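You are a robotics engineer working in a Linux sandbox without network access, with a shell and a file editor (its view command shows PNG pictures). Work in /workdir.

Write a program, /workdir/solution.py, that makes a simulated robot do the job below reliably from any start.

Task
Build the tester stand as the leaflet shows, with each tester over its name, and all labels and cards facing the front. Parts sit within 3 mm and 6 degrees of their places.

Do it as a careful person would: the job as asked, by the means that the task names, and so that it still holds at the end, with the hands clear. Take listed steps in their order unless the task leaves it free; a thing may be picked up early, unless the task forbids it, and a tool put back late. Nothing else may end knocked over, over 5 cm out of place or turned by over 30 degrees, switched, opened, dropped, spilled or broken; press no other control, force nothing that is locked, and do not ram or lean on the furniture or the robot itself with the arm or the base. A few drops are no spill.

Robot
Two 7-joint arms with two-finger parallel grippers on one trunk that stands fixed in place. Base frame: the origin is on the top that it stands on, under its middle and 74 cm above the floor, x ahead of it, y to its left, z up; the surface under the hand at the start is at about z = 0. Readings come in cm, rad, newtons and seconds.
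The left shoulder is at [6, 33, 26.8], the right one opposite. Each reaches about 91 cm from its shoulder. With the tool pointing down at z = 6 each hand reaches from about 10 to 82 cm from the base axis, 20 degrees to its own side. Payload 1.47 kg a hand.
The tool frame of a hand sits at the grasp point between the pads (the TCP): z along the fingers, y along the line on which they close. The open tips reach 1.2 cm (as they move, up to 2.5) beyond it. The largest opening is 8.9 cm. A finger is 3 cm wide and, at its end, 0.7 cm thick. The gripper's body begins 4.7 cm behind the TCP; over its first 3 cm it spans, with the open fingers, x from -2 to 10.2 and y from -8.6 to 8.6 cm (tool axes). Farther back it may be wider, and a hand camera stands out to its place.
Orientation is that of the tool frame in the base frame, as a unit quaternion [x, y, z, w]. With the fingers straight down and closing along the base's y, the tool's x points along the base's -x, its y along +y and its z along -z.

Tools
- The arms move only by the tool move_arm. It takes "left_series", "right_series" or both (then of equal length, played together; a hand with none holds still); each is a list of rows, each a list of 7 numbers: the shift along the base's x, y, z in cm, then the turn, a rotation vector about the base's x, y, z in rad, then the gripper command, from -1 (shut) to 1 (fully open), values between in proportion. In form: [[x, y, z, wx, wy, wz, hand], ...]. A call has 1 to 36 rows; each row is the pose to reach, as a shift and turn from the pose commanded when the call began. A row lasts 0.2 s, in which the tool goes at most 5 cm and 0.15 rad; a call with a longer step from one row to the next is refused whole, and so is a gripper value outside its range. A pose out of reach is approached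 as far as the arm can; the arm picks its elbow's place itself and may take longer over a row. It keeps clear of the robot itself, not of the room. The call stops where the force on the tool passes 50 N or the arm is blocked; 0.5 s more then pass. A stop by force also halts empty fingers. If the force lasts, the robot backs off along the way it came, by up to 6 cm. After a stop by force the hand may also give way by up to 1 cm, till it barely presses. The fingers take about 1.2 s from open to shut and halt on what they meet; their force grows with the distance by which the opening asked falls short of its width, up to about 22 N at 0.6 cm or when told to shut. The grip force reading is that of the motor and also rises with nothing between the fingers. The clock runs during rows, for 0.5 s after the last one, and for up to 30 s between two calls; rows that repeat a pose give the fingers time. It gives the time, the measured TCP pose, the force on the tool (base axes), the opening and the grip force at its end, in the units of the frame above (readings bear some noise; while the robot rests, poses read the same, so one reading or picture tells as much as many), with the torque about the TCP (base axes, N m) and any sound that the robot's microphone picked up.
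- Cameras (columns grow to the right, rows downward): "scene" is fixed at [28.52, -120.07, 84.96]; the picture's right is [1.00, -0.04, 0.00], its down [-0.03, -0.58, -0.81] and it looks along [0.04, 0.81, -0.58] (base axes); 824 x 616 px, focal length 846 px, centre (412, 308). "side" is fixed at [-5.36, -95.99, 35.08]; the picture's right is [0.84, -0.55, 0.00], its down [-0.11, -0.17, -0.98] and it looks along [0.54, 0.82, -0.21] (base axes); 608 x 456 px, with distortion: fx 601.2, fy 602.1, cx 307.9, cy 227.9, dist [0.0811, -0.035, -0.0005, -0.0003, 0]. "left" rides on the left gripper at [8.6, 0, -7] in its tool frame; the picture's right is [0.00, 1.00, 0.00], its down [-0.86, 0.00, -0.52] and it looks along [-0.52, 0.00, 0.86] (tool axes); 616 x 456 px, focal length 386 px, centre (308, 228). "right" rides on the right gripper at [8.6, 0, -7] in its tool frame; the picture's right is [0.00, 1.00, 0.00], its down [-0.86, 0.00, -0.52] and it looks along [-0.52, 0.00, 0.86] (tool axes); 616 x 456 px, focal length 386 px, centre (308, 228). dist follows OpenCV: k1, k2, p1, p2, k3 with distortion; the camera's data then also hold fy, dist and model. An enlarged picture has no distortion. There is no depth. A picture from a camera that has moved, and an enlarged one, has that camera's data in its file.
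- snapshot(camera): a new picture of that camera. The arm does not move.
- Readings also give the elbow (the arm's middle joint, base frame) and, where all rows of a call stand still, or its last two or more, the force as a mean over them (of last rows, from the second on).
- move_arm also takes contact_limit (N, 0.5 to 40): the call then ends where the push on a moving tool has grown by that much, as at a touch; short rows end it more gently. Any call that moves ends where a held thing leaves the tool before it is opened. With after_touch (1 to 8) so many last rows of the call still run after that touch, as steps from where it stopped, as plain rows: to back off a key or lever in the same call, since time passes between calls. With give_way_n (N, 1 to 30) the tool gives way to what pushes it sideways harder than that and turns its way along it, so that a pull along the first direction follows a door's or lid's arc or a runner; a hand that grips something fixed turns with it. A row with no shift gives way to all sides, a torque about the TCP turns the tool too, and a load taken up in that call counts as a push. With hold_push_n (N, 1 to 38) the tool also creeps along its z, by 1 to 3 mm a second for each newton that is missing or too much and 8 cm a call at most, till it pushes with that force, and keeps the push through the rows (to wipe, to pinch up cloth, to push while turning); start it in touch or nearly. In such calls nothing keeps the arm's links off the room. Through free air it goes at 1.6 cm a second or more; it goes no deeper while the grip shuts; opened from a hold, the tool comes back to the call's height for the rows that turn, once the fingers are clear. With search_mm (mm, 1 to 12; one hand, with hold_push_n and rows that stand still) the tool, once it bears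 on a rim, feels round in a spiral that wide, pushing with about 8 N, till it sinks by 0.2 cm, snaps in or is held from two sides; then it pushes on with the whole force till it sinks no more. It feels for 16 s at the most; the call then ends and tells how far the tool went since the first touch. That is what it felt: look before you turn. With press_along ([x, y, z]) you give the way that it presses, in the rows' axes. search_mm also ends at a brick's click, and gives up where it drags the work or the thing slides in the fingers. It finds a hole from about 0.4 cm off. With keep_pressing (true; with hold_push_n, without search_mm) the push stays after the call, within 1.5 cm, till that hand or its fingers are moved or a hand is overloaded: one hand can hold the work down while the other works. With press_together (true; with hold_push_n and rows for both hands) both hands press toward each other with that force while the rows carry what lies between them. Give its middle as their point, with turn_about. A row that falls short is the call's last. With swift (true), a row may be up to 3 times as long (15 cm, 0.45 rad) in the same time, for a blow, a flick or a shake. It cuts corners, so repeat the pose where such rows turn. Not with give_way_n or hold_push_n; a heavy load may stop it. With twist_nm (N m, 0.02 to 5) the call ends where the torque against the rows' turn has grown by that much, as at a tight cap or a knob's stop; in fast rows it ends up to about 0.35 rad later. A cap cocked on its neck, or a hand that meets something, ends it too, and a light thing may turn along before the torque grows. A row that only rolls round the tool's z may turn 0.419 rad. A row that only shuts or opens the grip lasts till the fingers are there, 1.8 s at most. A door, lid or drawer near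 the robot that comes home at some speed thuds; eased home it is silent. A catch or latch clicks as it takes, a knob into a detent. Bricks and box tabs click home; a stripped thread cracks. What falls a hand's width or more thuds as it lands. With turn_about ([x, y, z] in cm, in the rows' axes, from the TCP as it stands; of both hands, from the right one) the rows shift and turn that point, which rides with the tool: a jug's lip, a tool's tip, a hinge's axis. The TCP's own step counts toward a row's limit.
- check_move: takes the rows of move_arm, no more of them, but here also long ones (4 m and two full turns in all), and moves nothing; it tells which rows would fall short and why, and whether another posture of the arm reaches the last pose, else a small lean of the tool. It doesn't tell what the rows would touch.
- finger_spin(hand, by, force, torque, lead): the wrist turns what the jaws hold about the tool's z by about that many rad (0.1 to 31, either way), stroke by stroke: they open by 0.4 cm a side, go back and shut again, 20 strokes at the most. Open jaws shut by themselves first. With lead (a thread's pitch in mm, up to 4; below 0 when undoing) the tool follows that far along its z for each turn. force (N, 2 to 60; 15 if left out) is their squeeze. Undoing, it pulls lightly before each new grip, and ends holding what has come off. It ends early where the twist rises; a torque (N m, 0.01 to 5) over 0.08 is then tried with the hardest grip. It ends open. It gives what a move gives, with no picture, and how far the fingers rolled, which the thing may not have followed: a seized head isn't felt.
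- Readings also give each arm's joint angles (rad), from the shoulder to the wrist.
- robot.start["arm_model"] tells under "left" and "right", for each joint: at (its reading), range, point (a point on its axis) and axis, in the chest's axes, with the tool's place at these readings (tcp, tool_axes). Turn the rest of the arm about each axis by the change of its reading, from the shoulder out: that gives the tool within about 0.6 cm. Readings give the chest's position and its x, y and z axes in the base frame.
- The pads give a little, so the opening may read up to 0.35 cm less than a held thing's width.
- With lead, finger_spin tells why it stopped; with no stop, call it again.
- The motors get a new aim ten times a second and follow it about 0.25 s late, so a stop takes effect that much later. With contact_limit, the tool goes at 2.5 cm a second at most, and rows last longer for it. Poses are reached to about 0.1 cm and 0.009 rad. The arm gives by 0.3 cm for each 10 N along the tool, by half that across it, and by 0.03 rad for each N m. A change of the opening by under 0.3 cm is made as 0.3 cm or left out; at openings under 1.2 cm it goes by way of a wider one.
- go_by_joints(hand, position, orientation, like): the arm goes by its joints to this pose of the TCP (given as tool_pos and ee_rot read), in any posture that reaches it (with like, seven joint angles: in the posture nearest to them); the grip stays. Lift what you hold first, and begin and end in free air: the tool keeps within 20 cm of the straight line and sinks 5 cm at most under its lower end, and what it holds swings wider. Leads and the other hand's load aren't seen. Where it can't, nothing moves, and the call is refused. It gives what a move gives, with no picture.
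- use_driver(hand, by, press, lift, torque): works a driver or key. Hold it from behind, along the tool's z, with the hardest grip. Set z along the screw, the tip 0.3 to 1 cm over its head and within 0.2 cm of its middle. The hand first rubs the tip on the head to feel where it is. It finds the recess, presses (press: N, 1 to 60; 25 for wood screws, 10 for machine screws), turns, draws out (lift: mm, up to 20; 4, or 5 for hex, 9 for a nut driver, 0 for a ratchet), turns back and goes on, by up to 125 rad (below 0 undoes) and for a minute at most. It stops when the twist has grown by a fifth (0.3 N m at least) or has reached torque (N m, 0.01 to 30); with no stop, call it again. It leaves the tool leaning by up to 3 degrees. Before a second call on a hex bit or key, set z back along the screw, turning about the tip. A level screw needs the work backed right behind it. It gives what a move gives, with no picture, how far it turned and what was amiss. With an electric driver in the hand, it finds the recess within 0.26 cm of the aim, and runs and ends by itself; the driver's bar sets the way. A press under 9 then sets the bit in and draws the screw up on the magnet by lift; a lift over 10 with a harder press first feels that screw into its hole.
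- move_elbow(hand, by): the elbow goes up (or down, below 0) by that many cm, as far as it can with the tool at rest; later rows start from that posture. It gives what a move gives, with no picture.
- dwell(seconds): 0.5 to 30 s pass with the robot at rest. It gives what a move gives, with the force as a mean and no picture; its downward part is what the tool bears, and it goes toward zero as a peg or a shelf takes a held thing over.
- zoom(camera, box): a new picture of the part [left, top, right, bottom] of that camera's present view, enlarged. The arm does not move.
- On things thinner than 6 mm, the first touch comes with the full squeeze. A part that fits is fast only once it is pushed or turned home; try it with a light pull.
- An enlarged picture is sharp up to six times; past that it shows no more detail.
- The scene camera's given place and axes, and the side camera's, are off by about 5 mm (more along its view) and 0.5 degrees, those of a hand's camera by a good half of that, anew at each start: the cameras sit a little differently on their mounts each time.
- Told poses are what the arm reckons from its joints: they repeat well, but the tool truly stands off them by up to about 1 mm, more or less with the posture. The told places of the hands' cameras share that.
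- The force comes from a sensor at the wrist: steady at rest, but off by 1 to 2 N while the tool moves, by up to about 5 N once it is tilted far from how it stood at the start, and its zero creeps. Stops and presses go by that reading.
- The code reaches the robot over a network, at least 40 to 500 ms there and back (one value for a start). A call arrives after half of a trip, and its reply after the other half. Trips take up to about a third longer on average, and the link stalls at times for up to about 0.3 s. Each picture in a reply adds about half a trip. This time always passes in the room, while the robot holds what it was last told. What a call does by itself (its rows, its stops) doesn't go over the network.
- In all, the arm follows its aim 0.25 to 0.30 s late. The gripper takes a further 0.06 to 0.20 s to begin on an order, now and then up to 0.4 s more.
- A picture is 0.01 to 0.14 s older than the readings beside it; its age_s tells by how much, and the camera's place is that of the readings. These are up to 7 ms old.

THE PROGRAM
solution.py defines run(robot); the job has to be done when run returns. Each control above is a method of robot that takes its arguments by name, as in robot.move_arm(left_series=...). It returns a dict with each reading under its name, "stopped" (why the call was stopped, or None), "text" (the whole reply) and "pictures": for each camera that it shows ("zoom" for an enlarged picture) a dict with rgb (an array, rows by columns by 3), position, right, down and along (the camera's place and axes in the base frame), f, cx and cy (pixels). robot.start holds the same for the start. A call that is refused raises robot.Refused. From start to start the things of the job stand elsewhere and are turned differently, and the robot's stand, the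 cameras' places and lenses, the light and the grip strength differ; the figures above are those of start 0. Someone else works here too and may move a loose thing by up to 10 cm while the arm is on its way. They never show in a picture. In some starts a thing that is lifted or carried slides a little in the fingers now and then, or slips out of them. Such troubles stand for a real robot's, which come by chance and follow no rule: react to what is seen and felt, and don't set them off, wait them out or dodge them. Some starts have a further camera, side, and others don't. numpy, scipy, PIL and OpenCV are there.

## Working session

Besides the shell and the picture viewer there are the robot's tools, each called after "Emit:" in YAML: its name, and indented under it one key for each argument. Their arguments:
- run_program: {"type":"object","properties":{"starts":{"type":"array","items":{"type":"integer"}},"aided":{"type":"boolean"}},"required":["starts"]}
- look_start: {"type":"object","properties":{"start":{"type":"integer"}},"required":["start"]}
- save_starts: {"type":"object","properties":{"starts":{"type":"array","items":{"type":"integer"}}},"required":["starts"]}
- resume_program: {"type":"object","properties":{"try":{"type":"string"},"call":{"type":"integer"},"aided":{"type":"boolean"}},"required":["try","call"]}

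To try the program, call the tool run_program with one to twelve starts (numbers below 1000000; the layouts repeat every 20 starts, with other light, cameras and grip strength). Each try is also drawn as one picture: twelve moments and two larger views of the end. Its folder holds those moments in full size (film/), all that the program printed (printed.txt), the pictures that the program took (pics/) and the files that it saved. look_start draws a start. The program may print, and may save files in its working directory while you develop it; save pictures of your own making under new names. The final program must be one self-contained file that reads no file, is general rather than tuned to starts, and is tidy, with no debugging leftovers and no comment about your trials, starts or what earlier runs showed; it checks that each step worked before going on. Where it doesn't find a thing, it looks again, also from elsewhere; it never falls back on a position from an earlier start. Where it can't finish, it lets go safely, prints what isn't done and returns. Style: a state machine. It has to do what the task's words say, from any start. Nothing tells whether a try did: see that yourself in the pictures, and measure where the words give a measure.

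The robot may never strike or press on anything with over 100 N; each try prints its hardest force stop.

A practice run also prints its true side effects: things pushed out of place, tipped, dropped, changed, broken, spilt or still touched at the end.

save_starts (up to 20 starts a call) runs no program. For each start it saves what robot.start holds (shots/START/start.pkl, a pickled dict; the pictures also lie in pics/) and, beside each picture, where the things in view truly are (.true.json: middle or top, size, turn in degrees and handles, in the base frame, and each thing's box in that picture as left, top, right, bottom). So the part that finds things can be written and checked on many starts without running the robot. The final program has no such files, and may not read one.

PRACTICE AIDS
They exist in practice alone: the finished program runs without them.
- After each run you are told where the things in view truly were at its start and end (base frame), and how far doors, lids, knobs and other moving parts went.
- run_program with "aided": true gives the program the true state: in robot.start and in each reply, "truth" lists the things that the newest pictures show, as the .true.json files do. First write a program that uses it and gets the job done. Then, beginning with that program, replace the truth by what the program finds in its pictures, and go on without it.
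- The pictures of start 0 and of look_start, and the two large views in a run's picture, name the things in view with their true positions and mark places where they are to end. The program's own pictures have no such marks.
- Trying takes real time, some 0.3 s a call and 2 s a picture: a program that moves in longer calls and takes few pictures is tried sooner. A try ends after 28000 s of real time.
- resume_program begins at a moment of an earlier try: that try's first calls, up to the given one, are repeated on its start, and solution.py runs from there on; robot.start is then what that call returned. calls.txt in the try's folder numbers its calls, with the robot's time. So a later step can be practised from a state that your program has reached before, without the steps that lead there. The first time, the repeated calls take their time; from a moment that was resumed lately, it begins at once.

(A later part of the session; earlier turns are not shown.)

```bash
cd /workdir; cat src/e_parts*; cat src/g_find*
```

```text
# ---------------------------------------------------------------- the kit

STAND_TOP = 2.4
BACK_ROW, MIDDLE_ROW, FRONT_ROW = 4.23, -0.19, -4.4
SOCKET_X, POCKET_X = 9.18, 7.22
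CHAMFER = 0.125
TOUCH_SPAN = 1.5
FINGERS_DOWN = pose(turn=[[0, -1, 0], [-1, 0, 0], [0, 0, -1]])

# Colours as shares of the stand's white.
SLATE, GOLD, YELLOW, PLUM = (0.32, 0.38, 0.44), (0.76, 0.61, 0.27), (0.75, 0.64, 0.17), (0.23, 0.11, 0.17)
WINE, BROWN, SKY, WHITE = (0.29, 0.13, 0.16), (0.5, 0.35, 0.24), (0.31, 0.4, 0.48), (0.72, 0.73, 0.74)
ORANGE, GREEN, STRAW, SHEEN = (0.53, 0.29, 0.17), (0.27, 0.37, 0.34), (0.72, 0.65, 0.38), (0.98, 1.02, 1.12)


@dataclass
class Grasp:
    """The tool's pose in a part's frame, the width between the pads and how much it is disliked.

    The fingers come down play cm wider than that, rolled aside by an angle that the part follows as they shut.
    """
    tool: np.ndarray
    width: float
    cost: float
    play: float = 1.8
    roll: float = 0.0

    @property
    def approach_opening(self):
        return round(min(self.width + self.play, OPEN), 1)

    @property
    def release_opening(self):
        return round(self.width + min(self.play, 1.0), 1)

    def entry(self):
        pivot = shift(z=finger_tip(self.width) - 0.5)
        return self.tool @ pivot @ spin(EX, self.roll) @ inverse(pivot)

    def cramped(self):
        """Its variants for tight spots."""
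        rolled = [(play, way * roll, rise) for way in (1, -1)
                  for play, roll, rise in ((1.2, 10, 0), (1.2, 10, 0.22), (1.8, 10, 0), (1.8, 20, 0))]
        return [Grasp(self.tool @ shift(z=-rise), self.width, self.cost + abs(roll) / 10 + 3 * rise, play, roll)
                for play, roll, rise in [(1.0, 0, 0), *rolled]]


class Touch(Grasp):
    """The two fingertips, width apart, set on a part's upper face to drag it."""


def grasps(widths, points, bite, leans):
    """Pinches at the given points, bite cm up the pads, leaning about the line on which they close.

    widths maps the hand's turn (0: its camera in front) to the part's width there and a cost.
    A point is an offset from the part's axis toward the camera, a height and a cost.
    """
    found = []
    for (turn, (width, cost)), (offset, height, extra), lean in itertools.product(widths.items(), points, leans):
        tool = spin(EZ, turn) @ shift(0, -offset, height) @ spin(EX, lean) @ FINGERS_DOWN @ shift(z=bite - finger_tip(width))
        found.append(Grasp(tool, width, cost + extra + abs(lean) / 40))
    return found


def low_grasps(shape, widths, height):
    """Pinches for a part that lies on its side, with the fingers' ends just above the floor.

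    The patch that the pads' lower corners then cover lies at the given height of the part.
    """
    found = []
    leans = [lean * way for lean in (45, 60, 90, 115, 135) for way in (1, -1)]
    for (turn, width), lean, gap in itertools.product(widths.items(), leans, (0.4, 0.6, 0.8)):
        below_axis = shape.bounds[1][1 if turn % 180 == 0 else 0] - gap
        cos, sin = np.cos(np.radians(lean)), abs(np.sin(np.radians(lean)))
        bite = (below_axis - 1.5 * abs(cos)) / sin
        patch = np.sqrt(2) * cos * (1.5 * sin - bite * abs(cos))
        if below_axis > 0.09:
            found += grasps({turn: width}, [(0, height - patch, 3 * gap)], bite, [lean])
    return found


def with_wide_entries(holds):
    """Adds pinches with the fingers wide apart, which can come down on a card that leans."""
    return holds + [Grasp(grasp.tool, grasp.width, grasp.cost + play / 4, play) for grasp in holds for play in (3.0, 4.5)]


def upended(height):
    """The turn that swaps a part's foot and top."""
    return shift(z=height) @ spin(EX, 180)


def both_ways(width, depth, depth_cost):
    return {0: (width, 0), 180: (width, 0), 90: (depth, depth_cost), 270: (depth, depth_cost)}


class Thing(Placed):
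    """Something in the room, with the latest pictures that showed it where it is now.

    colours maps each colour that it has to the range of heights at which it shows.
    """

    reversible = False

    def __init__(self, name, shape, T=None, colours=()):
        super().__init__(T, shape)
        self.name, self.known, self.views = name, False, []
        self.colours = colours if isinstance(colours, dict) else dict.fromkeys(colours, (-np.inf, np.inf))
        self.corners = box_corners(*shape.bounds)
        self.height, self.is_card = shape.bounds[1][2], bool(shape.bounds[1][1] < 0.25)

    def skin(self):
        return self.shape.hull()

    @property
    def fallen(self):
        return bool(tilt(self.T) > 20)

    def middle(self):
        return carry(self.T, EZ * self.height / 2)

    def paint(self, T, points):
        """Each colour that it has at a pose, and at which of the points (in its own frame) that may show."""
        return [(colour, (points[:, 2] >= low) & (points[:, 2] < high)) for colour, (low, high) in self.colours.items()]

    def displacement(self, A, B):
        """How far the thing's corners at one pose are from its corners at another."""
        gaps = np.linalg.norm(carry(A, self.corners)[:, None] - carry(B, self.corners), axis=-1)
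        alike = self.reversible | (self.corners[:, None, 2] == self.corners[:, 2])
        return np.where(alike, gaps, np.inf).min(axis=1).max()


class Part(Thing):
    """A thing with a seat in the stand's frame, which it enters at the height of the mouth.

    label gives the half width and the range of heights of the writing on its front, if it has one.
    It is let go drop above its seat. The low holds are for when it has fallen over;
    then it is easily taken for being turned by one of the lookalikes.
    """

    def __init__(self, name, shape, seat, mouth, holds, colours=(), label=None, drop=0.0, low_holds=(), lookalikes=()):
        super().__init__(name, shape, colours=colours)
        self.seat, self.depth, self.grasps = pose(seat), mouth - seat[2], holds
        self.label, self.drop, self.low_grasps, self.lookalikes = label, drop, list(low_holds), lookalikes
        self.on_stand = None

    @property
    def seated(self):
        return self.on_stand is not None

    def touches(self):
        """Ways to set the fingertips, one behind the other along the part, on the face that it turns up."""
        size, up = np.ptp(self.corners, axis=0), uppermost(self.T)
        along = max((axis for axis in np.eye(3) if not axis @ up), key=lambda axis: axis @ size)
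        for share, way, lean in itertools.product((0, -0.22, 0.22), (1, -1), (0, -20, 20, -40, 40)):
            point = EZ * self.height / 2 + share * size * along
            near = self.skin[np.abs((self.skin - point) @ along) < 1.7] - point
            face = pose(point + up * (near @ up).max(), np.column_stack([np.cross(way * along, -up), way * along, -up]))
            tip = shift(1.5 * np.sign(lean), 0, -finger_tip(TOUCH_SPAN))
            yield Touch(face @ spin(EY, lean) @ tip, TOUCH_SPAN, 2 * abs(share) + abs(lean) / 40, play=0.0)

    def label_points(self, face, count):
        """A grid on the front (face 1) or back (face -1), where the writing would be."""
        half_width, low, high = self.label
        x, z = np.meshgrid(np.linspace(-half_width, half_width, count), np.linspace(low, high, count))
        return np.stack([x, -face * self.shape.face_depth(x, z), z], axis=-1)


class Post(Part):
    """Both its ends are alike. It mirrors its surroundings, so it has a colour only when it lies under the lights."""

    reversible = True

    def paint(self, T, points):
        return [(SHEEN, np.ones(len(points), bool))] if 50 < tilt(T) < 130 else []


def make_stand():
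    shape = Blocks().add_box((22.4, 11.2, STAND_TOP), radius=0.13, foot_weight=0.1)
    for side in (-1, 1):
        shape.add_square_hole((side * SOCKET_X, BACK_ROW, STAND_TOP), (1.66, 1.46), CHAMFER)
    shape.add_square_hole((0, MIDDLE_ROW, STAND_TOP), (5.92, 4.52), CHAMFER)
    shape.add_square_hole((0, FRONT_ROW, STAND_TOP), (7.19, 0.29), CHAMFER)
    shape.add_oval_hole((-POCKET_X, MIDDLE_ROW, STAND_TOP), (4.08, 2.35), 2.68, CHAMFER)
    shape.add_oval_hole((POCKET_X, MIDDLE_ROW, STAND_TOP), (4.43, 2.67), 3.18, CHAMFER)
    return Thing("stand", shape)


def make_card_board():
    """The board with the holders, less the edges at its back, which the header card hides."""
    shape = Blocks().add_box((20, 17, 0.8), radius=0.15, foot_weight=0.1)
    for size, at in (((18.9, 1.76, 3.0), (0, 6.22)), ((8.2, 1.8, 1.3), (0, -5.8)),
                     ((2.8, 2.6, 2.1), (-6.5, -0.5)), ((2.8, 2.6, 2.1), (6.5, -0.5))):
        shape.add_box(size, (*at, 0.8), 0.12, weight=0.1 if size[0] > 10 else 0.3, foot_weight=0.1)
    shape.edges = shape.edges[shape.edges[:, 1] < 4.5]
    return Thing("card board", shape, colours=[SLATE])


def make_tester_board():
    return Thing("tester board", Blocks().add_box((18, 17, 0.6), radius=0.15, foot_weight=0.1), colours=[SLATE])


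def make_backdrop():
    """The space behind the work that the hands keep out of, for the sake of what stands there."""
    shape = Blocks()
    shape.boxes = [(np.array([x, -90, -1]), np.array([70, 90, z]))
                   for x, z in ((1.5, 7.2), (6, 11.8), (10, 15), (12.5, 19), (15.5, 23), (18.5, 27))]
    return Thing("backdrop", shape)


def make_basket():
    """The basket, with the edges of its front half, its lip and what lies in it."""
    shape = Blocks().add_box((29.7, 22.6, 7.0), (0, 11.3, 0), foot_weight=0.4)
    shape.edges = shape.edges[shape.edges[:, 1] < 12]
    shape.boxes += list(np.array([((-15.1, -0.35, 6), (15.1, 22.8, 7)), ((-12.5, 2.5, 0), (12.5, 20.5, 8.5))]))
    return Thing("basket", shape)


def make_leaflet():
    """The leaflet on its easel, in steps, with the edges round its lower half."""
    shape, (_, back, up) = Blocks(), spin(EX, -30)[:3, :3].T
    shape.boxes = [(np.array([-21, z * up[1] / up[2], 0]), np.array([21, 19.3, z + 1.5])) for z in np.arange(0, 26, 1.5)]
    shape.add_line(-21 * EX + 0.3 * up, 21 * EX + 0.3 * up, -back, -up, detail=5.0)
    for side in (-EX, EX):
        shape.add_line(21 * side, 21 * side + 15 * up, -back, side, detail=5.0)
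    return Thing("leaflet", shape)


def make_trunk():
    shape = Blocks().add_box((10.6, 10.6, 7.9)).add_box((19.4, 5.4, 2.2), (-2.4, 0, 7.9))
    for z in range(10, 40, 3):
        shape.add_box((6.0, 4.6, 3.0), (-0.5 * (z - 8), 0, z))
    return Thing("trunk", shape)


def make_post(name, side):
    shape = Blocks().add_box((0.56, 0.42, 10), weight=0.5, foot_weight=1)
    for flange in (-1, 1):
        shape.add_box((1.6, 0.49, 10), (0, flange * 0.455, 0), 0.08, foot_weight=1)
    widths = both_ways(1.6, 1.4, 0.3)
    holds = grasps(widths, [(0, 8.2, 0)], 1.7, (0, 15, -15, 30, -30, 45, -45, 60, -60))
    low_holds = [grasp for height in (5.0, 7.0, 8.8) for grasp in low_grasps(shape, widths, height)]
    return Post(name, shape, (side * SOCKET_X, BACK_ROW, 0.4), STAND_TOP, holds,
                low_holds=low_holds, lookalikes=[spin(EZ, 90)])


def make_header():
    shape = Sheet().add_box((17.6, 0.3, 17.0))
    shape.add_line(np.array([-8.8, -0.15, 0.5]), np.array([8.8, -0.15, 0.5]), -EY, -EY)
    points = [(0, 15.0, 0), (0, 17.0, 1.5), (-4, 17.0, 2), (4, 17.0, 2)]
    holds = with_wide_entries(grasps({90: (0.3, 0), 270: (0.3, 0)}, points, 2.0, (0, -12, 12, -24)))
    return Part("header card", shape, (0, BACK_ROW, STAND_TOP), 10.6, holds, [PLUM], (6.0, 12.4, 16.2))


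def make_ticket():
    shape = Sheet().add_box((7.0, 0.2, 3.8), foot_weight=1)
    holds = [grasp for x in (2.4, -2.4, 2.8, -2.8, 3.1, -3.1) for grasp in grasps(
        {90: (0.2, 0), 270: (0.2, 0)}, [(x, 3.3, x * x / 12)], 0.6, np.sign(x) * np.array([7, 10, 12, 15, 18, 22]))]
    holds += grasps({90: (0.2, 0), 270: (0.2, 0)}, [(x, 3.3, 2) for x in (0, 1.2, -1.2)], 0.6, (0, 15, -15, 30, -30))
    return Part("price ticket", shape, (0, FRONT_ROW, 1.2), STAND_TOP, with_wide_entries(holds), [YELLOW, STRAW],
                (2.6, 1.9, 3.4), 0.7)


def make_plinth():
    shape = Blocks().add_box((5.8, 4.4, 3.2), radius=0.16, foot_weight=0.7)
    shape.add_oval_hole((0, 0, 3.2), (4.13, 2.645), 2.7, CHAMFER)
    widths = both_ways(5.8, 4.4, 0)
    holds = grasps(widths, [(0, 2.3, 0), (0, 2.7, 0.3)], 0.9, (0, 11, 15, -15, 22, 30, -30, 45, -45))
    holds += grasps(widths, [(0.8, 2.7, 0.5)], 0.9, (7,))
    low_holds = grasps(widths, [(0, 1.6, 0)], 0.9, (90, -90)) + grasps(widths, [(0, 0.7, 0)], 0.9, (135, -135, 180))
    return Part("plinth", shape, (0, MIDDLE_ROW, 1.6), STAND_TOP, holds, [GOLD],
                low_holds=low_holds, lookalikes=[upended(3.2)])


def make_tester(name, shape, body, cap, seat, mouth, hold_height):
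    def widths(height):
        return both_ways(*np.round(2 * np.max(list(shape.half_widths(height + np.linspace(-1.4, 1.4, 9))), axis=1), 1), 0)

    leans = (0, 12, 15, -15, 20, 25, 30, -30, 35, -38, 45, -45, 60, -60)
    holds = grasps(widths(hold_height), [(0, hold_height, 0)], 1.7, leans)
    low_holds = [grasp for height in np.linspace(1.5, hold_height, 4) for grasp in low_grasps(shape, widths(height), height)]
    colours = {body: (0, shape.cap_from), cap: (shape.cap_from, np.inf)}
    label = (1.0, 0.3 * shape.bounds[1][2], 0.58 * shape.bounds[1][2])
    return Part(name, shape, seat, mouth, holds, colours, label, low_holds=low_holds)


NIGHT_LOTION = Bottle([(0, 1.77, 1.06), (0.12, 1.86, 1.14), (0.4, 1.93, 1.21), (1.5, 1.99, 1.24), (5.0, 2.02, 1.25),
                       (6.6, 2.0, 1.25), (7.4, 1.96, 1.23), (7.9, 1.87, 1.2), (8.25, 1.68, 1.19), (8.55, 1.33, 1.12),
                       (8.75, 1.07, 1.07), (10.45, 1.02, 1.02), (10.55, 1.0, 1.0), (10.6, 0.88, 0.88)], 2.62, 8.72, 2.0)
HAND_LOTION = Bottle([(0, 1.78, 0.91), (0.12, 1.88, 1.0), (0.4, 1.94, 1.07), (1.5, 1.96, 1.11), (3.0, 1.94, 1.09),
                      (4.2, 1.85, 1.08), (5.4, 1.83, 1.06), (6.6, 1.85, 1.02), (7.4, 1.9, 1.0), (8.0, 1.94, 1.02),
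                      (8.6, 1.79, 1.0), (9.2, 1.57, 0.97), (9.53, 1.35, 0.96), (9.65, 1.11, 0.8), (9.72, 0.44, 0.28)],
                     2.62, 7.88, 2.3)
FOOT_TALC = Bottle([(0, 1.88, 0.99), (0.12, 2.07, 1.18), (0.4, 2.16, 1.28), (1.3, 2.12, 1.28), (2.5, 2.06, 1.27),
                    (3.3, 1.93, 1.19), (4.1, 1.8, 1.14), (4.8, 1.71, 1.11), (5.4, 1.72, 1.1), (6.0, 1.93, 1.19),
                    (6.6, 2.05, 1.29), (8.27, 2.03, 1.29), (8.4, 1.95, 1.21), (8.47, 0.58, 0.43)], 2.84, 6.56, 2.23)


class Kit:
    """The things of the job; parts lists them in the order of the leaflet's steps."""

    def __init__(self):
        self.stand, self.card_board, self.tester_board = make_stand(), make_card_board(), make_tester_board()
        self.backdrop, self.trunk = make_backdrop(), make_trunk()
        self.scenery = {make_basket(): self.stand, make_leaflet(): self.tester_board}
        self.posts = [make_post("right post", 1), make_post("left post", -1)]
        self.header, self.plinth, self.ticket = make_header(), make_plinth(), make_ticket()
< truncated lines 312-325 >
... boards reach."""
        return max((carry(base.T, base.corners)[:, 0].max() for base in self.things(*self.parts)), default=38.0)

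    def known_scenery(self):
        return [thing for thing in self.scenery if thing.known]

    def obstacles(self, *but):
        """What the hands keep clear of; the backdrop recedes once all the scenery in it is known."""
        scenery = self.known_scenery()
        self.backdrop.T = shift(self.back() + 12 * (len(scenery) == len(self.scenery)))
        return self.things(*but) + scenery + [self.backdrop, self.trunk]

    def home(self, part):
        return self.card_board if part in self.holders else self.tester_board

    def likely_place(self, thing):
        if thing in self.scenery:
            return np.array([self.back() + 2, 1.2 * self.scenery[thing].T[1, 3], 0])
        if isinstance(thing, Part) and self.home(thing).known:
            return self.home(thing).middle()
        board = self.home(thing) if isinstance(thing, Part) else thing
        return np.array([27.0, {self.stand: 0, self.card_board: 26, self.tester_board: -24}[board], 0])

    def floor(self, thing, places):
        """The heights of the tops that a thing would rest on with its middle over the places."""
        heights = np.zeros(np.shape(places)[:-1])
        for base in self.things(*self.parts) if isinstance(thing, Part) else ():
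            top = base.shape.boxes[0][1]
            heights = np.where(np.all(np.abs(carry(inverse(base.T), places)[..., :2]) < top[:2], axis=-1), top[2], heights)
        return heights

    def set_on_floor(self, thing, T):
        """A pose moved up or down till the thing rests on the top below its middle."""
        return raised(T, self.floor(thing, carry(T, EZ * thing.height / 2)) - carry(T, thing.skin)[:, 2].min())

    def laid_flat(self, thing, T):
        """The pose nearest to a given one at which a thing rests on a face."""
        about = pose(carry(T, EZ * thing.height / 2))
        return self.set_on_floor(thing, about @ turn_onto(T[:3, :3] @ uppermost(T), EZ) @ inverse(about) @ T)

    def has_room(self, thing):
        """Whether a pose is possible: a fallen thing, or a card that is in no slot, can't reach deep into another."""
        foot, skin = carry(thing.T, thing.corners[::2]), carry(thing.T, thing.skin)
        slotted = any(np.abs(carry(inverse(T), foot)[:, 1]).max() < 0.6 and abs(T[:3, 1] @ thing.T[:3, 1]) > 0.95
                      for T in self.sockets(thing))
        loose = not slotted if thing.is_card else thing.fallen
        return not loose or all(other.shape.distance(carry(inverse(other.T), skin)).min() > -0.4
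                                for other in self.things(thing))

    def sockets(self, part):
        """The poses that a holder or the stand would give a part."""
        kin = [part] + [post for post in self.posts if part in self.posts and post is not part]
        return ([self.card_board.T @ self.holders[p] for p in kin if p in self.holders and self.card_board.known]
                + [self.stand.T @ p.seat for p in kin if p in self.parts and self.stand.known])

    def perches(self, card):
        """The poses of a card that has one lower corner in its holder's slot and rests on the slot's other end."""
        half, depth = card.shape.bounds[1][0], {self.header: 3.0, self.ticket: 1.3}[card]
        for side, run in itertools.product((1, -1), np.arange(0.8 * half, 2 * half, 0.4)):
            slope = spin(EY, -side * np.degrees(np.arcsin(depth / run)))
            yield self.card_board.T @ self.holders[card] @ shift(side * half, 0, depth) @ slope @ shift(side * (half - run))

    def seats(self, part):
        seat = self.stand.T @ part.seat
        return [seat] if part.label else [seat, seat @ spin(EZ, 180)]

    def mates(self, part):
        """The parts that take a part up."""
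        return {self.header: self.posts, self.testers[0]: [self.plinth]}.get(part, [])

    def seat_line(self, part, like):
        """The seat of a part, the same way round as a given pose, under the mouth as that really is."""
        seat = self.stand.T @ part.seat
        mates = self.mates(part)
        if mates and all(mate.seated for mate in mates):
            tops = np.array([carry(mate.T, EZ * mate.height) for mate in mates])
            seat[:2, 3] = tops.mean(axis=0)[:2]
            if len(tops) == 2:
                across = carry(inverse(seat), tops[0]) - carry(inverse(seat), tops[1])
                seat = seat @ spin(EZ, np.degrees(np.arctan(across[1] / across[0])))
        return seat if seat[:3, 0] @ like[:3, 0] > 0 else seat @ spin(EZ, 180)

    def follow_stand(self):
        for part in self.parts:
            if part.seated:
                part.T = self.stand.T @ part.on_stand


# ---------------------------------------------------------------- finding things

WORK_AREA = np.array([8.0, -62.0]), np.array([54.0, 62.0])
GRID, SEARCH_RADIUS = 0.5, 22.0
DIRECTIONS = 8
TIPS = (15, 30, 42, 54, 64, 73, 82, 90, 98, 107, 118, 135, 180)
CARD_TIPS = (0, -7, 7, -15, 15, -25, 25, 90)
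INKED, BLANK = 0.035, 0.02


def colour_match(rgb, colour):
    """How well shares of white match a colour, in light or shade."""
    level = np.maximum(rgb.max(axis=-1), 0.02)
    tint = np.linalg.norm(rgb / level[..., None] - np.divide(colour, max(colour)), axis=-1)
    return np.exp(-0.5 * ((tint / 0.14) ** 2 + (np.log(level / max(colour)) / 0.6) ** 2))


def in_sight(view, points, others):
    seen = view.within(view.project(points)[0], 2)
    for other in [*view.limbs, *others]:
        seen &= ~other.hides(points, view.eye, 0.05)
    return seen


def has_colours(views, thing, others):
    """Whether the pictures have a thing's colours where they should."""
    matches = []
    for view in views:
        local = thing.shape.surface(carry(inverse(thing.T), view.eye))
        local = local[in_sight(view, carry(thing.T, local), [other for other in others if isinstance(other, Part)])]
        paint = thing.paint(thing.T, local)
        if paint:
            rgb = sample(view.blurred(1.4), view.project(carry(thing.T, local))[0]) / view.mount.white
            matches += list(np.max([colour_match(rgb, colour) * shown for colour, shown in paint], axis=0))
    return len(matches) < 3 or np.mean(matches) > 0.25


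def direction_bins(normals):
    return np.arctan2(normals[..., 1], normals[..., 0]) / np.pi * DIRECTIONS


def edge_nearness(view, known):
    """For each direction, how near each pixel is to an edge across it that no known thing explains."""
    image = 16 * np.sqrt(cv2.GaussianBlur(view.rgb, (0, 0), 1.0))
    slopes = np.stack([cv2.Sobel(image, cv2.CV_32F, 1, 0), cv2.Sobel(image, cv2.CV_32F, 0, 1)])
    strongest = np.linalg.norm(slopes, axis=0).argmax(axis=-1)
    dx, dy = np.take_along_axis(slopes, strongest[None, ..., None], -1)[..., 0]
    edges = cv2.Canny(dx.astype(np.int16), dy.astype(np.int16), 10, 22, L2gradient=True)
    for thing in known:
        for pixel in EdgeMatch(view, thing, 0.2, known).pixels:
            cv2.circle(edges, [int(v + 0.5) for v in pixel], 2, 0, -1)
    direction, near = direction_bins(np.dstack([dx, dy])), []
    for k in range(DIRECTIONS):
        across = np.abs((direction - k + DIRECTIONS / 2) % DIRECTIONS - DIRECTIONS / 2) < 1
        distance = cv2.distanceTransform(np.uint8(~((edges > 0) & across)), cv2.DIST_L2, 3)
        near.append(np.exp(-0.5 * (np.minimum(distance, 20) / 2.5) ** 2))
    return np.array(near) - 0.4 * np.mean(near, axis=0)


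class Clues:
    """Rates how well one picture shows a thing at a pose T, moved by each of many shifts."""

    def __init__(self, view, thing, known):
        self.view, self.thing, self.nearness = view, thing, edge_nearness(view, known)
        self.match = functools.cache(self.colour_map)

    def colour_map(self, colour):
        """How well each pixel has a colour; a card's is spread a little, as it may show as a mere sliver."""
        blur, spread = (0.7, 5) if self.thing.is_card else (1.4, 1)
        return cv2.dilate(colour_match(self.view.blurred(blur) / self.view.mount.white, colour), np.ones((spread, spread)))

    def pixels(self, points, shifts):
        """Rows and columns of the shifted points, and which of them are in the picture."""
        camera = self.view.camera
        x, y, z = np.float32(carry(inverse(camera), points).T)[:, None] + np.float32(shifts @ camera[:3, :3]).T[..., None]
        scale = np.float32(self.view.f) / np.maximum(z, 1)
        column, row = ((v * scale + float(middle + 0.5)).astype(np.int32) for v, middle in zip((x, y), self.view.centre))
        inside = (column > 0) & (column < self.view.size[0]) & (row > 0) & (row < self.view.size[1])
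        return row * inside, column * inside, inside

    def colour(self, T, shifts):
        """For each shift, how well each of some points on the thing has its colour."""
        local = self.thing.shape.surface(carry(inverse(T), self.view.eye))
        paint = self.thing.paint(T, local)
        if not paint:
            return np.ones((len(shifts), 1))
        row, column, inside = self.pixels(carry(T, local), shifts)
        return np.max([self.match(colour)[row, column] * shown for colour, shown in paint], axis=0) * inside

    def outline(self, T, shifts):
        local, across, weight = self.thing.shape.contour(carry(inverse(T), self.view.eye), self.view.f)
        some = np.searchsorted(np.cumsum(weight), (np.arange(60) + 0.5) / 60 * weight.sum())
        direction = np.round(direction_bins(across[some] @ T[:3, :3].T @ self.view.camera[:3, :3])).astype(int)
        row, column, inside = self.pixels(carry(T, local[some]), shifts)
        return (self.nearness[direction % DIRECTIONS, row, column] * inside).mean(axis=1)


class Terrain:
    """The heights of what a part may come to rest on, or against, around a place."""

    CELL, CELLS = 0.25, 300

    def __init__(self, middle, things):
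        self.middle, self.heights = middle[:2], np.zeros((self.CELLS, self.CELLS), np.float32)
        boxes = [carry(thing.T, box_corners(*box)) for thing in things for box in thing.shape.boxes]
        for corners in sorted(boxes, key=lambda corners: corners[:, 2].max()):
            outline = cv2.convexHull(self.cells(corners[:, :2] - self.middle) + self.CELLS // 2)
            cv2.fillConvexPoly(self.heights, outline, float(corners[:, 2].max()))
        self.beside = cv2.dilate(self.heights, np.ones((5, 5), np.uint8))

    def cells(self, offsets):
        return np.round(offsets / self.CELL).astype(np.int32)

    def rests(self, thing, T, offsets):
        """Of the level offsets from a pose T, those at which a thing is at rest, each with the height for that."""
        skin = carry(T, thing.skin) - (*self.middle, 0)
        skin = skin[np.argsort(skin[:, 2])]
        tiles = np.round(skin[:, :2] / max(1.2, thing.height / 7))
        under = skin[np.unique(tiles, axis=0, return_index=True)[1]]
        index = ((self.cells(offsets) + self.CELLS // 2) @ [1, self.CELLS])[:, None] + self.cells(under[:, :2]) @ [1, self.CELLS]
        height = (self.heights.take(index) - np.float32(under[:, 2])).max(axis=1)
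        touches = height[:, None] + np.float32(under[:, 2]) - self.beside.take(index) < 0.6
        along = under[:, :2] @ unit(T[:2, 2])
        steady = touches[:, along < 0.3].any(axis=1) & touches[:, along > -0.3].any(axis=1)
        return np.c_[offsets, height][steady]


def attitudes(thing, fallen):
    """The ways in which a thing may be turned, with its middle over the origin."""
    if not isinstance(thing, Part):
        return [spin(EZ, yaw) for yaw in range(-132, -47, 3) if not fallen]
    if fallen:
        rolls = (0, 180 if thing.is_card else 90)
        turns = [spin(EZ, yaw) @ spin(EX, tip) @ spin(EZ, roll)
                 for yaw, tip, roll in itertools.product(range(0, 360, 8), TIPS, rolls)
                 if tip <= 90 or not (thing.reversible or thing.is_card)]
    elif thing.is_card:
        turns = [spin(EZ, yaw) @ spin(EY, tip) for yaw, tip in itertools.product(range(-180, 1, 6), CARD_TIPS)]
    else:
        turns = [spin(EZ, yaw) for yaw in range(0, 180, 12)]
    return [turn @ shift(z=-thing.height / 2) for turn in turns]


def possible_poses(thing, kit, near, fallen):
    """The ways in which a thing may rest around a place: each a pose and the shifts that it may have."""
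    terrain = Terrain(near, kit.things(thing) + kit.known_scenery())
    steps = np.arange(-SEARCH_RADIUS, SEARCH_RADIUS + GRID, GRID)
    offsets = np.array(list(itertools.product(steps, steps)))
    offsets = offsets[np.all((offsets + near[:2] > WORK_AREA[0]) & (offsets + near[:2] < WORK_AREA[1]), axis=1)]
    for T in (shift(*near[:2]) @ T for T in attitudes(thing, fallen)):
        yield T, terrain.rests(thing, T, offsets) if isinstance(thing, Part) else np.pad(offsets, ((0, 0), (0, 1)))
    if thing.is_card and not fallen:
        yield from ((T, np.zeros((1, 3))) for T in kit.perches(thing))


def guesses(views, thing, kit, near, fallen):
    """The poses around a place at which the pictures seem to show a thing, the likeliest first."""
    clues, rated = [Clues(view, thing, kit.things(thing) + kit.known_scenery()) for view in views], []
    for T, shifts in possible_poses(thing, kit, near, fallen):
        likeness = np.hstack([clue.colour(T, shifts) for clue in clues])
        colour = np.minimum(1, 1.5 * likeness.sum(axis=1) / max(likeness.shape[1], 1))
        shifts, colour = shifts[colour > 0.35], colour[colour > 0.35]
        if len(shifts):
            scores = colour * np.mean([clue.outline(T, shifts) for clue in clues], axis=0)
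            rated += [(scores[i], pose(shifts[i]) @ T) for i in np.argsort(-scores)[:6]]
    taken = []
    for score, T in sorted(rated, key=lambda entry: -entry[0]):
        if score > 0.15 and all(thing.displacement(T, other) > 0.9 for other in taken):
            taken.append(T)
            yield T


def ink(view, part, others):
    """The contrast of fine detail on the face that a part turns to the camera; None if it is hidden."""
    eye = carry(inverse(part.T), view.eye)
    points = carry(part.T, part.label_points(-np.sign(eye[1]), 64))
    seen = in_sight(view, points.reshape(-1, 3), others).reshape(64, 64)
    seen = cv2.erode(np.uint8(seen), np.ones((9, 9), np.uint8)) > 0
    if seen.mean() < 0.4 or abs(unit(eye - EZ * part.height / 2)[1]) < 0.15:
        return None
    face = np.log(sample(view.blurred(0.7), view.project(points)[0]).mean(axis=-1) + 10)
    detail = cv2.GaussianBlur(face, (0, 0), 1.2) - cv2.GaussianBlur(face, (0, 0), 1.2, sigmaY=5)
    return np.percentile(np.abs(detail[seen]), 80)


def shows_print(view, part, others):
    """Whether the face that a part turns to the camera bears its writing; None if that is unclear."""
    contrast = ink(view, part, others)
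    return None if contrast is None or BLANK < contrast < INKED else bool(contrast >= INKED)
```

```bash
cd /workdir; cat src/h_plan*; cat src/i_move*
```

```text
# ---------------------------------------------------------------- planning

TIGHT, ROOMY = 0.3, 1.5
HOVER_GAP = 0.5
CARRY_GAP, SAG = 3.2, 1.5
OVER_TESTERS = 12.5
RELAY_COST, FAILURE_COST = 2.0, 0.5
SPOT_PITCH = 4.5
WIDE_BERTH, ELBOW_ROOM = 36.0, 16.0
BARRED = np.full(2, np.inf)
GRIP_ERROR, CARD_GRIP_ERROR = [0.3, 0.08, 0.3, 0.7, 3.0, 2.0], [0.3, 0.03, 0.3, 0.25, 3.0, 0.3]


def clearance(points, things, enough=3.0):
    """The least distance from the points to the table and the things, up to enough."""
    least = min(enough, points[:, 2].min())
    low, high = points.min(axis=0) - enough, points.max(axis=0) + enough
    for thing in things:
        corners = carry(thing.T, thing.corners)
        if np.all(corners.max(axis=0) > low) and np.all(corners.min(axis=0) < high):
            local = carry(inverse(thing.T), points)
            local = local[box_distance(local, *thing.shape.bounds) < least]
            if len(local):
                least = min(least, thing.shape.distance(local).min())
    return least


def approach_clearance(tool, opening, things):
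    """How near the gripper comes to anything as it goes straight down to the tool pose."""
    points = carry(tool, gripper_skin(opening))
    points = points[points[:, 2] < 23]
    least = clearance(points, things)
    for lift in (1.5, 3, 5, 7.5, 10, 13):
        if least > 0:
            least = min(least, clearance(points + EZ * lift, things))
    return least


def summit(legs):
    return max(leg.end[2, 3] for leg in legs)


def effort(legs):
    return summit(legs) + 0.1 * sum(apart(leg.start, leg.end)[0] for leg in legs)


def points_down(tool):
    return tool[2, 2] < -0.45 and abs(tool[2, 1]) < 0.72


@dataclass
class Load:
    """A part in a hand: its pose in the tool frame now and when it was gripped, and where it was taken from."""
    part: Part
    grasp: Grasp
    held: np.ndarray
    gripped: np.ndarray
    origin: np.ndarray
    setbacks: int = 0

    def pinched(self, tool, T):
        """The pose near a given one that the pads allow the part, with its likely error; a card lies flat between them."""
        if not self.part.is_card:
            return T, (GRIP_ERROR, tool)
        held = inverse(tool) @ T
        held = turn_onto(held[:3, 1], EY * np.sign(held[1, 1])) @ held
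        return tool @ shift(y=-held[1, 3]) @ held, (CARD_GRIP_ERROR, tool)


@dataclass
class Plan:
    """Which hand takes a part from a pose, how, and where it sets it down.

    That is its seat, or else a place from which one of the sequels can take it there.
    """
    part: Part
    side: str
    grasp: Grasp
    start: np.ndarray
    goal: np.ndarray
    cost: float
    sequels: list = ()
    rehearsed: bool = False
    roll: float = None

    @property
    def final(self):
        return not self.sequels


def cheapest(plans):
    return sorted((plan for plan in plans if plan.cost < np.inf), key=lambda plan: plan.cost)


class Planner:
    """Rates the hands' poses and finds the routes between them."""

    def __init__(self, rig, kit):
        self.rig, self.kit = rig, kit
        self.failures = []

    def note_failure(self, plan):
        self.failures.append((plan.side, plan.start @ plan.grasp.entry))

    def failure_costs(self, tool):
        """For each hand, what speaks against a grip at a pose because one like it has failed."""
        alike = [side for side, T in self.failures if np.all(np.less(apart(T, tool), (2.5, 12)))]
        return FAILURE_COST * (len(alike) + np.array([alike.count(side) for side in SIDES]))

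    def stretch_cost(self, side, tool):
        """Grows where the arm is too folded or too stretched for a pose."""
        wrist = carry(tool, -EZ * WRIST)
        distance = np.linalg.norm(wrist - self.rig.shoulder[side])
        columns = np.array([shoulder[:2] for shoulder in self.rig.shoulder.values()])
        gap = np.linalg.norm(carry(tool, gripper_skin(3.0, 3.0))[:, None, :2] - columns, axis=-1).min()
        if not 17 < distance < 71 or gap < 5.5:
            return np.inf
        across = np.linalg.norm(wrist - self.rig.shoulder[other(side)])
        return (max(0, 28 - distance) / 5 + max(0, distance - 62) / 5 + max(0, 9 - gap) / 3 + max(0, 19 - across) / 4
                + max(0, abs(self.easy_roll(side, tool)) - 160) / 50)

    def easy_roll(self, side, tool):
        """The wrist's roll at a pose with the elbow up; it is at its ends with the camera toward the elbow."""
        reach = carry(tool, -EZ * WRIST) - self.rig.shoulder[side]
        forearm = np.degrees(np.arctan2(reach[1], reach[0])) - 15 * np.sign(self.rig.shoulder[side][1])
        return wrapped(180 + self.rig.roll_sign[side] * (hand_yaw(tool) - forearm))

    def turns(self, side, start, end, roll):
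        """The ways to turn from start to end, each with the wrist's roll after it, the likeliest first."""
        easy = self.easy_roll(side, end)
        nearest = wrapped(hand_yaw(end) - hand_yaw(start))
        options = []
        for turn in (nearest, nearest - 360, nearest + 360):
            rough = roll + self.rig.roll_sign[side] * turn
            options.append((turn, rough + wrapped(easy - rough)))
        return sorted((option for option in options if abs(option[1]) < 215),
                      key=lambda option: abs(option[0]) + 12 * max(0, abs(option[1]) - 170))

    def route(self, start, end, turn, opening, load, lane=(-np.inf, np.inf)):
        """Up, across within a lane (a range of x) and down again.

        It runs as low as leaves room for the hand and for its load, even if that sags.
        """
        hand, things = gripper_skin(round(opening, 1), 1.5), self.kit.obstacles(load and load.part)

        def room_at(T):
            cargo = [carry(raised(T, -sag) @ load.held, load.part.skin) for sag in (0, SAG)] if load else []
            return clearance(np.vstack([carry(T, hand), *cargo]), things)

        room = ROOMY if load else min(ROOMY, room_at(start) - 0.05, room_at(end) - 0.05)
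        for level in np.arange(min(start[2, 3], end[2, 3]), 55, 1.5):
            risen = [raised(T, max(0.0, level - T[2, 3])) for T in (start, end)]
            middle = Leg(*(shift(np.clip(T[0, 3], *lane) - T[0, 3]) @ T for T in risen), turn)
            across = [Leg(risen[0], middle.start), middle, Leg(middle.end, risen[1])]
            if all(room_at(T) >= room for leg in across for T in leg.even(1.5, 7)):
                break
            room = ROOMY
        legs = [Leg(start, risen[0]), *across, Leg(risen[1], end)]
        return [leg for leg in legs if leg is middle or apart(leg.start, leg.end)[0] > 0.05]

    def routes(self, side, start, end, roll, opening, load=None):
        """The ways from start to end, the likeliest first, each with the wrist's roll after it.

        A load is rather taken round the front of tall things than over them.
        """
        turns = self.turns(side, start, end, roll)
        for turn, after in turns:
            ways = [self.route(start, end, turn, opening, load)]
            if load and summit(ways[0]) > max(start[2, 3], end[2, 3]) + 3:
                ways += [self.route(start, end, turn, opening, load, (-np.inf, end[0, 3] - gap)) for gap in (3, 6, 9)]
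            yield from ((legs, after) for legs in sorted(ways, key=effort))
        for turn, after in turns if min(start[0, 3], end[0, 3]) < WIDE_BERTH - 5 else ():
            yield self.route(start, end, turn, opening, load, (WIDE_BERTH, np.inf)), after

    def routes_from_here(self, side, end, load=None):
        return self.routes(side, self.rig.tool(side), end, self.rig.roll(side), self.rig.width(side), load)

    def lift_height(self, part, T):
        """How far a part has to rise from a pose to be clear of a holder, socket or pocket there."""
        skin = carry(T, part.skin)
        for lift in np.arange(CARRY_GAP, 14, 0.5):
            if clearance(skin + EZ * (lift - SAG), self.kit.things(part)) > ROOMY:
                return lift
        return CARRY_GAP + part.depth

    def hover(self, part, T, grasp):
        """The pose above a grasp at which the fingers are clear of the part and of any tester beside it."""
        tool = T @ grasp.entry
        tips = carry(tool, gripper_skin(grasp.approach_opening, 1.5))[:, 2].min()
        return raised(tool, max(carry(T, part.corners)[:, 2].max() + 2.5, OVER_TESTERS) - tips)

    def tool_costs(self, tool, width, opening, things):
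        """For each hand, how awkward it is to grip or let go at a pose, and to come and go there."""
        if not points_down(tool):
            return BARRED
        costs = np.array([self.stretch_cost(side, tool) for side in SIDES])
        costs += 3 * abs(tool[2, 1]) + max(0, 135 - tilt(tool)) / 8
        eye = carry(tool, self.rig.on_tool[SIDES[0]][:3, 3])
        if costs.min() == np.inf or any(thing.hides(tool[None, :3, 3], eye, 0.0)[0] for thing in things):
            return BARRED
        room = min(approach_clearance(tool, opening, things), clearance(carry(tool, gripper_skin(width)), things),
                   clearance(carry(tool, wrist_skin()), set(things) - {self.kit.trunk}) - 1.0)
        return costs + 2.5 * max(0, 1.0 - room) if room > TIGHT else BARRED

    def plans(self, part, relays):
        """All ways to get a part to its seat or nearer to it, the best first, given the relays that it has had."""
        ways = Ways(self, part, RELAY_COST * (1 + 2 * relays))
        yield from ways.roomy_plans()
        yield from ways.cramped_plans()
        for blocker in ways.blockers():
            yield from Ways(self, blocker, RELAY_COST, keep_off=part.middle()).cramped_plans()
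        yield from ways.drag_plans()

    def workable(self, plan):
        """Whether the arms, from where they are, can go through a plan and on from there to the seat."""
        if not plan.rehearsed:
            plan.rehearsed, plan.roll = True, self.rehearse(plan)
        return plan.roll is not None and (plan.final or any(map(self.workable, plan.sequels)))

    def rehearse(self, plan):
        """The wrist's roll over the part from which its arm can go through the whole of a plan, or None."""
        rig, part, side, grasp = self.rig, plan.part, plan.side, plan.grasp
        hover, take = self.hover(part, plan.start, grasp), plan.start @ grasp.entry
        lifted = raised(take, self.lift_height(part, plan.start))
        put = raised(plan.goal, plan.final * part.drop) @ grasp.tool
        above = raised(plan.goal, CARRY_GAP + plan.final * part.depth) @ grasp.tool
        load, tried = Load(part, grasp, inverse(grasp.tool), inverse(grasp.tool), plan.start), set()
        for legs, roll in self.routes(side, rig.tool(side), hover, rig.roll(side), grasp.approach_opening):
            legs += [Leg(hover, take), Leg(take, lifted)]
            if roll not in tried and rig.reaches(side, legs):
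                tried.add(roll)
                if any(rig.reaches(side, legs + onward + [Leg(above, put)])
                       for onward, _ in self.routes(side, lifted, above, roll, grasp.width, load)):
                    return roll
        return None


class Ways:
    """The ways in which one part may get to its seat.

    It goes there straight, or by way of stops on the table, each of which costs a fee: one at which it
    stands and, before that, one at which it lies. No stop is near the place to keep off.
    """

    def __init__(self, planner, part, fee, keep_off=None):
        self.planner, self.kit, self.part, self.fee, self.keep_off = planner, planner.kit, part, fee, keep_off
        self.things, self.costs = self.kit.obstacles(part), {}
        self.holds = part.grasps + part.low_grasps * part.fallen
        self.upright = [grasp for grasp in self.holds if points_down(grasp.tool)]

    def tool_costs(self, tool, width, opening):
        key = tool.tobytes(), opening
        if key not in self.costs:
            self.costs[key] = self.planner.tool_costs(tool, width, opening, self.things)
        return self.costs[key]

    def take_costs(self, T, grasp):
        tool = T @ grasp.entry
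        costs = self.tool_costs(tool, grasp.width, grasp.approach_opening)
        askew = grasp.roll or abs(tool[2, 1]) > 0.1 and not isinstance(grasp, Touch)
        if costs.min() == np.inf or askew and not self.straddles(T, grasp):
            return BARRED
        return costs + self.planner.failure_costs(tool)

    def straddles(self, T, grasp):
        """Whether both fingers come down beside the part, and far enough."""
        tool, part = T @ grasp.entry, Thing(self.part.name, self.part.shape, T)
        tips = carry(tool, [(0, way * grasp.width / 2, finger_tip(grasp.width)) for way in (1, -1)])
        return (tips[:, 2].max() < carry(T, part.corners)[:, 2].max() - 0.35
                and approach_clearance(tool, grasp.approach_opening, [part]) > 0.2)

    def put_costs(self, T, grasp):
        return self.tool_costs(T @ grasp.tool, grasp.width, grasp.release_opening)

    def alike(self, T):
        return [T] + [T @ upended(self.part.height)] * (self.part.reversible and self.part.fallen)

    def takes(self, T, holds):
        """The grasps with which the part can be taken from a pose, each with the costs for both hands."""
        found = [(start, grasp, grasp.cost + self.take_costs(start, grasp))
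                 for start, grasp in itertools.product(self.alike(T), holds)]
        return sorted((take for take in found if take[2].min() < np.inf), key=lambda take: take[2].min())

    def endings(self):
        """The grasps with which the part can be seated, each with the seat and the costs for both hands."""
        found = []
        for grasp, seat in itertools.product(self.upright, self.kit.seats(self.part)):
            costs = self.put_costs(raised(seat, self.part.drop), grasp)
            if costs.min() < np.inf:
                found.append((grasp, seat, costs + grasp.cost + 0.5 * max(0, (seat @ grasp.tool)[0, 0] + 0.5)))
        return sorted(found, key=lambda ending: ending[2].min())

    def free_poses(self, attitude):
        """Poses, within the span of the boards, at which the part rests on one level top with room around it."""
        kit, part = self.kit, self.part
        span = np.vstack([carry(base.T, base.corners) for base in kit.things(*kit.parts)])
        rows = np.arange(span[:, 1].min() + 3, span[:, 1].max() - 2, SPOT_PITCH)
        for spot in itertools.product(np.arange(span[:, 0].max() - 3, 12, -SPOT_PITCH), rows):
            if self.keep_off is None or np.linalg.norm(self.keep_off[:2] - spot) > ELBOW_ROOM:
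                T = kit.set_on_floor(part, shift(*spot) @ attitude @ shift(z=-part.height / 2))
                corners = carry(T, part.corners)
                floors = kit.floor(part, 0.8 * corners + 0.2 * corners.mean(axis=0))
                footprint = carry(T, part.skin) * (1, 1, 0) + EZ * (floors[0] + 1)
                if np.ptp(floors) == 0 and floors[0] < STAND_TOP and clearance(footprint, self.things) > 0.8:
                    yield T

    def stops(self, attitudes, plans_from):
        """The best few stops for each attitude, each given as the best plans that lead on from it."""
        found = []
        for attitude in attitudes:
            options = [plans[:3] for plans in map(plans_from, self.free_poses(attitude)) if plans]
            found += sorted(options, key=lambda plans: plans[0].cost)[:6]
        return found

    def standing_stops(self):
        attitudes = [spin(EZ, turn) for turn in (-90, -135, -45, -180, 0) if self.part is not self.kit.header]
        return self.stops(attitudes, lambda T: self.seating([T], self.endings[:5]))

    def lying_stops(self):
        """Stops on a flank that a fallen part is near to having up, with its top not pointing away."""
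        part, flanks = self.part, np.array(AXES[2:])
        nearness = flanks @ part.T[2, :3]
        ups = flanks[nearness > nearness.max() - 0.3]
        tipped = [pose(turn=[-EZ, np.cross(up, -EZ), up]) for up in ups if part.fallen and not part.is_card]
        attitudes = [spin(EZ, turn) @ T for T in tipped for turn in (0, -45, 45, -90, 90)]
        return self.stops(attitudes, lambda T: self.onward(T, self.standing_stops))

    def seating(self, starts, endings):
        return cheapest(Plan(self.part, side, grasp, start, seat, cost)
                        for start, (grasp, seat, put) in itertools.product(starts, endings)
                        for side, cost in zip(SIDES, put + self.take_costs(start, grasp)))

    def relaying(self, T, holds, stops):
        """Plans that take the part to one of the stops, with the dozen best grasps that can."""
        options = (cheapest(Plan(self.part, side, grasp, start, sequels[0].start,
                                 self.fee + sequels[0].cost + cost / 2, sequels) for sequels in stops
                            for side, cost in zip(SIDES, take + self.put_costs(sequels[0].start, grasp)))
                   for start, grasp, take in (self.takes(T, holds) if stops else []))
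        return cheapest(itertools.chain(*itertools.islice(filter(None, options), 12)))

    def onward(self, T, stops):
        return cheapest(self.seating(self.alike(T), self.endings) + self.relaying(T, self.upright, stops))

    def roomy_plans(self):
        T, limit = self.part.T, self.fee + 1 + min((put.min() for _, _, put in self.endings), default=0)
        yield from [plan for plan in self.onward(T, []) if plan.cost < limit][:8]
        yield from self.onward(T, self.standing_stops)[:60]
        yield from self.relaying(T, self.holds, self.lying_stops)[:30]

    def cramped_plans(self):
        """Plans that take the part to a stop with any grasp at all."""
        holds = self.holds + [variant for grasp in self.holds for variant in grasp.cramped]
        upright = [grasp for grasp in holds if points_down(grasp.tool)]
        yield from self.relaying(self.part.T, upright, self.standing_stops)[:30]
        yield from self.relaying(self.part.T, holds, self.lying_stops)[:30]

    def blockers(self):
        """The loose parts that keep the hands from this one, those first that alone do so."""
        loose = [part for part in self.kit.parts if part in self.things and not part.is_card and not part.seated]
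        fixed, groups = [thing for thing in self.things if thing not in loose], []
        for start, grasp in itertools.product(self.alike(self.part.T), self.holds):
            costs = functools.partial(self.planner.tool_costs, start @ grasp.tool, grasp.width, grasp.cramped[0].approach_opening)
            if costs(fixed).min() < np.inf:
                groups.append([part for part in loose if costs([part]).min() == np.inf])
        return dict.fromkeys(itertools.chain(*sorted(groups, key=len)))

    def drag_room(self, T):
        """Below 0 where the dragged part would do more than brush against something."""
        return clearance(carry(T, self.part.skin * (0.75, 0.75, 1)), self.things, 0.05)

    def drag_ways(self):
        """Straight and curved ways on which the part can be dragged, in steps of 1 cm."""
        part, least = self.part, self.drag_room(self.part.T) - 0.05
        for direction, swerve in itertools.product(range(0, 360, 30), (0, -1, 1, -3, 3, -7, 7)):
            along = (self.kit.stand.T @ spin(EZ, direction))[:3, 0] * (1, 1, 0)
            way = (pose(along * cm) @ turned(part.T, part.middle(), swerve * min(cm, 8)) for cm in range(1, 17))
            yield list(itertools.takewhile(lambda T: self.drag_room(T) > least, way))

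    def drag_goals(self):
        """The poses that the part can be dragged to, those first at which it is easily gripped from above."""
        part, rated = self.part, []
        probes = [grasp for grasp in self.holds if tilt(self.kit.laid_flat(part, part.T) @ grasp.tool) > 170]
        for T in (T for way in self.drag_ways() for T in way[3::3]):
            flat = self.kit.laid_flat(part, T)
            cost = min((grasp.cost + self.take_costs(flat, grasp).min() for grasp in probes), default=np.inf)
            if cost < np.inf and self.drag_room(flat) > 0:
                rated.append((cost + np.dot(apart(part.T, T), (0.2, 0.015)) + 2 * apart(T, flat)[0], T))
        return [T for _, T in sorted(rated, key=lambda entry: entry[0])]

    def drag_plans(self):
        """Plans that drag a low part out of a tight spot, to a pose from which there are plans for it."""
        part = self.part
        low = part.fallen and not part.is_card or part is self.kit.plinth
        touches = self.takes(part.T, list(part.touches()))[:8] if low else []
        for goal in self.drag_goals()[:12] if touches else ():
            flat, found = self.kit.laid_flat(part, goal), []
            sequels = self.onward(flat, self.standing_stops) + self.relaying(flat, self.holds, self.lying_stops)
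            for start, touch, costs in touches if sequels else ():
                end = goal @ inverse(part.T) @ start
                way = Leg(start @ touch.tool, end @ touch.tool).even(3, 20)
                costs = costs + np.max([self.tool_costs(tool, touch.width, touch.width) for tool in way], axis=0)
                found += [Plan(part, side, touch, start, end, cost, cheapest(sequels)[:6])
                          for side, cost in zip(SIDES, costs)]
            yield from cheapest(found)[:4]


# ---------------------------------------------------------------- getting about

LOOK_FLOOR = 20.0


def bearing_merit(target, azimuth, elevation):
    """Rates a camera's place by how nearly it lies in a direction from the target (azimuth 0: in front)."""
    wanted = carry(spin(EZ, azimuth) @ spin(EY, elevation), -EX)
    return lambda eye: -np.degrees(np.arccos(np.clip(unit(eye - target) @ wanted, -1, 1))) / 15


class Mover:
    """Takes the hands along planned routes, the idle one out of the other's way."""

    def __init__(self, rig, planner):
        self.rig, self.planner = rig, planner
        self.working = None

    def hand(self, side):
        return Thing("hand", gripper_shape(self.rig.width(side), True), self.rig.tool(side))

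    def go(self, side, end, load=None, roll=None):
        """Returns whether there was a way, and if a roll is given, one that leaves the wrist so."""
        legs = self.free_route(side, end, load, roll)
        if not legs and self.idles_about(other(side)):
            self.park(other(side))
            legs = self.free_route(side, end, load, roll)
        stopped = legs and self.rig.follow(side, legs, GENTLE if load else BRISK)
        if stopped and stopped != FELL_SHORT:
            raise Trouble(f"the {side} hand was stopped on its way: {stopped}")
        return bool(legs) and not stopped

    def free_route(self, side, end, load, roll):
        for legs, after in self.planner.routes_from_here(side, end, load):
            if (roll is None or abs(after - roll) < 180) and self.passes_other_hand(side, legs, load):
                if self.rig.reaches(side, legs):
                    return legs
        return None

    def idles_about(self, side):
        return self.working != side and not self.rig.in_home_posture(side)

    def make_room(self, side, legs):
        """Returns whether the working arm can follow the legs, if need be after parking the other one."""
        if self.idles_about(other(side)) and not self.rig.reaches(side, legs):
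            self.park(other(side))
        return self.rig.reaches(side, legs)

    def passes_other_hand(self, side, legs, load):
        points = gripper_skin(round(self.rig.width(side), 1), 3.0)
        if load:
            points = np.vstack([points, carry(load.held, load.part.corners)])
        swept = np.vstack([carry(T, points) for leg in legs for T in leg.even(4, 15)])
        hand, room = self.hand(other(side)), 8.0 if self.idles_about(other(side)) else 3.0
        return hand.shape.distance(carry(inverse(hand.T), swept)).min() > room

    def go_home(self, side):
        """Returns whether there was a way."""
        rig, home = self.rig, self.rig.home(side)
        if apart(rig.tool(side), home)[0] < 3:
            return True
        legs = next((legs for legs, _ in self.planner.routes_from_here(side, home) if rig.reaches(side, legs)), None)
        return bool(legs) and not rig.follow(side, legs)

    def park(self, side):
        """Brings an arm home, if need be after the other one, or else by its joints from high above the work."""
        rig = self.rig
        if not (self.go_home(side) or self.working != other(side) and self.go_home(other(side)) and self.go_home(side)):
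            here = rig.tool(side)
            rig.follow(side, [Leg(here, raised(here, max(0.0, 36 - here[2, 3])))])
        if not rig.in_home_posture(side):
            if rig.tool(side)[2, 3] < 28:
                raise Trouble(f"the {side} hand can't rise")
            rig.take_home_posture(side)

    def vantages(self, side, target, distance, merit):
        """Tool poses, well above the work, from which the camera has the target in its middle."""
        planner, found = self.planner, []
        obstacles = planner.kit.obstacles() + [self.hand(other(side))] * (self.working == other(side))
        for yaw, lean in itertools.product(range(-135, 136, 15), (-30, -15, 0, 10, 20, 30)):
            tool = self.rig.viewpoint(side, target, distance, yaw, lean, 4)
            eye = carry(tool, self.rig.on_tool[side][:3, 3])
            cost = planner.stretch_cost(side, tool) + abs(yaw) / 400 - merit(eye)
            if cost < np.inf:
                found.append((cost, tool))
        for _, tool in sorted(found, key=lambda entry: entry[0]):
            points = carry(tool, gripper_skin(round(self.rig.width(side), 1), 3.0))
            if points[:, 2].min() > LOOK_FLOOR and clearance(points, obstacles, 5.0) > 3.5:
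                yield tool

    def look(self, side, target, distance, merit):
        """Brings a camera to the best place that it can reach. Returns whether it reached any."""
        return any(self.go(side, tool) for tool in itertools.islice(self.vantages(side, target, distance, merit), 8))

    def nudge(self, side, target):
        """Corrects the tool's pose finely: a small lift on the way frees the joints of their friction."""
        here = self.rig.tool(side)
        way = Leg(raised(here, 0.3), raised(target, 0.4)).even(1.0, 3)
        stopped = self.rig.play(side, way + [way[-1], raised(target, 0.15), target, target])
        if stopped:
            raise Trouble(f"the {side} hand was stopped in a small move: {stopped}")
```

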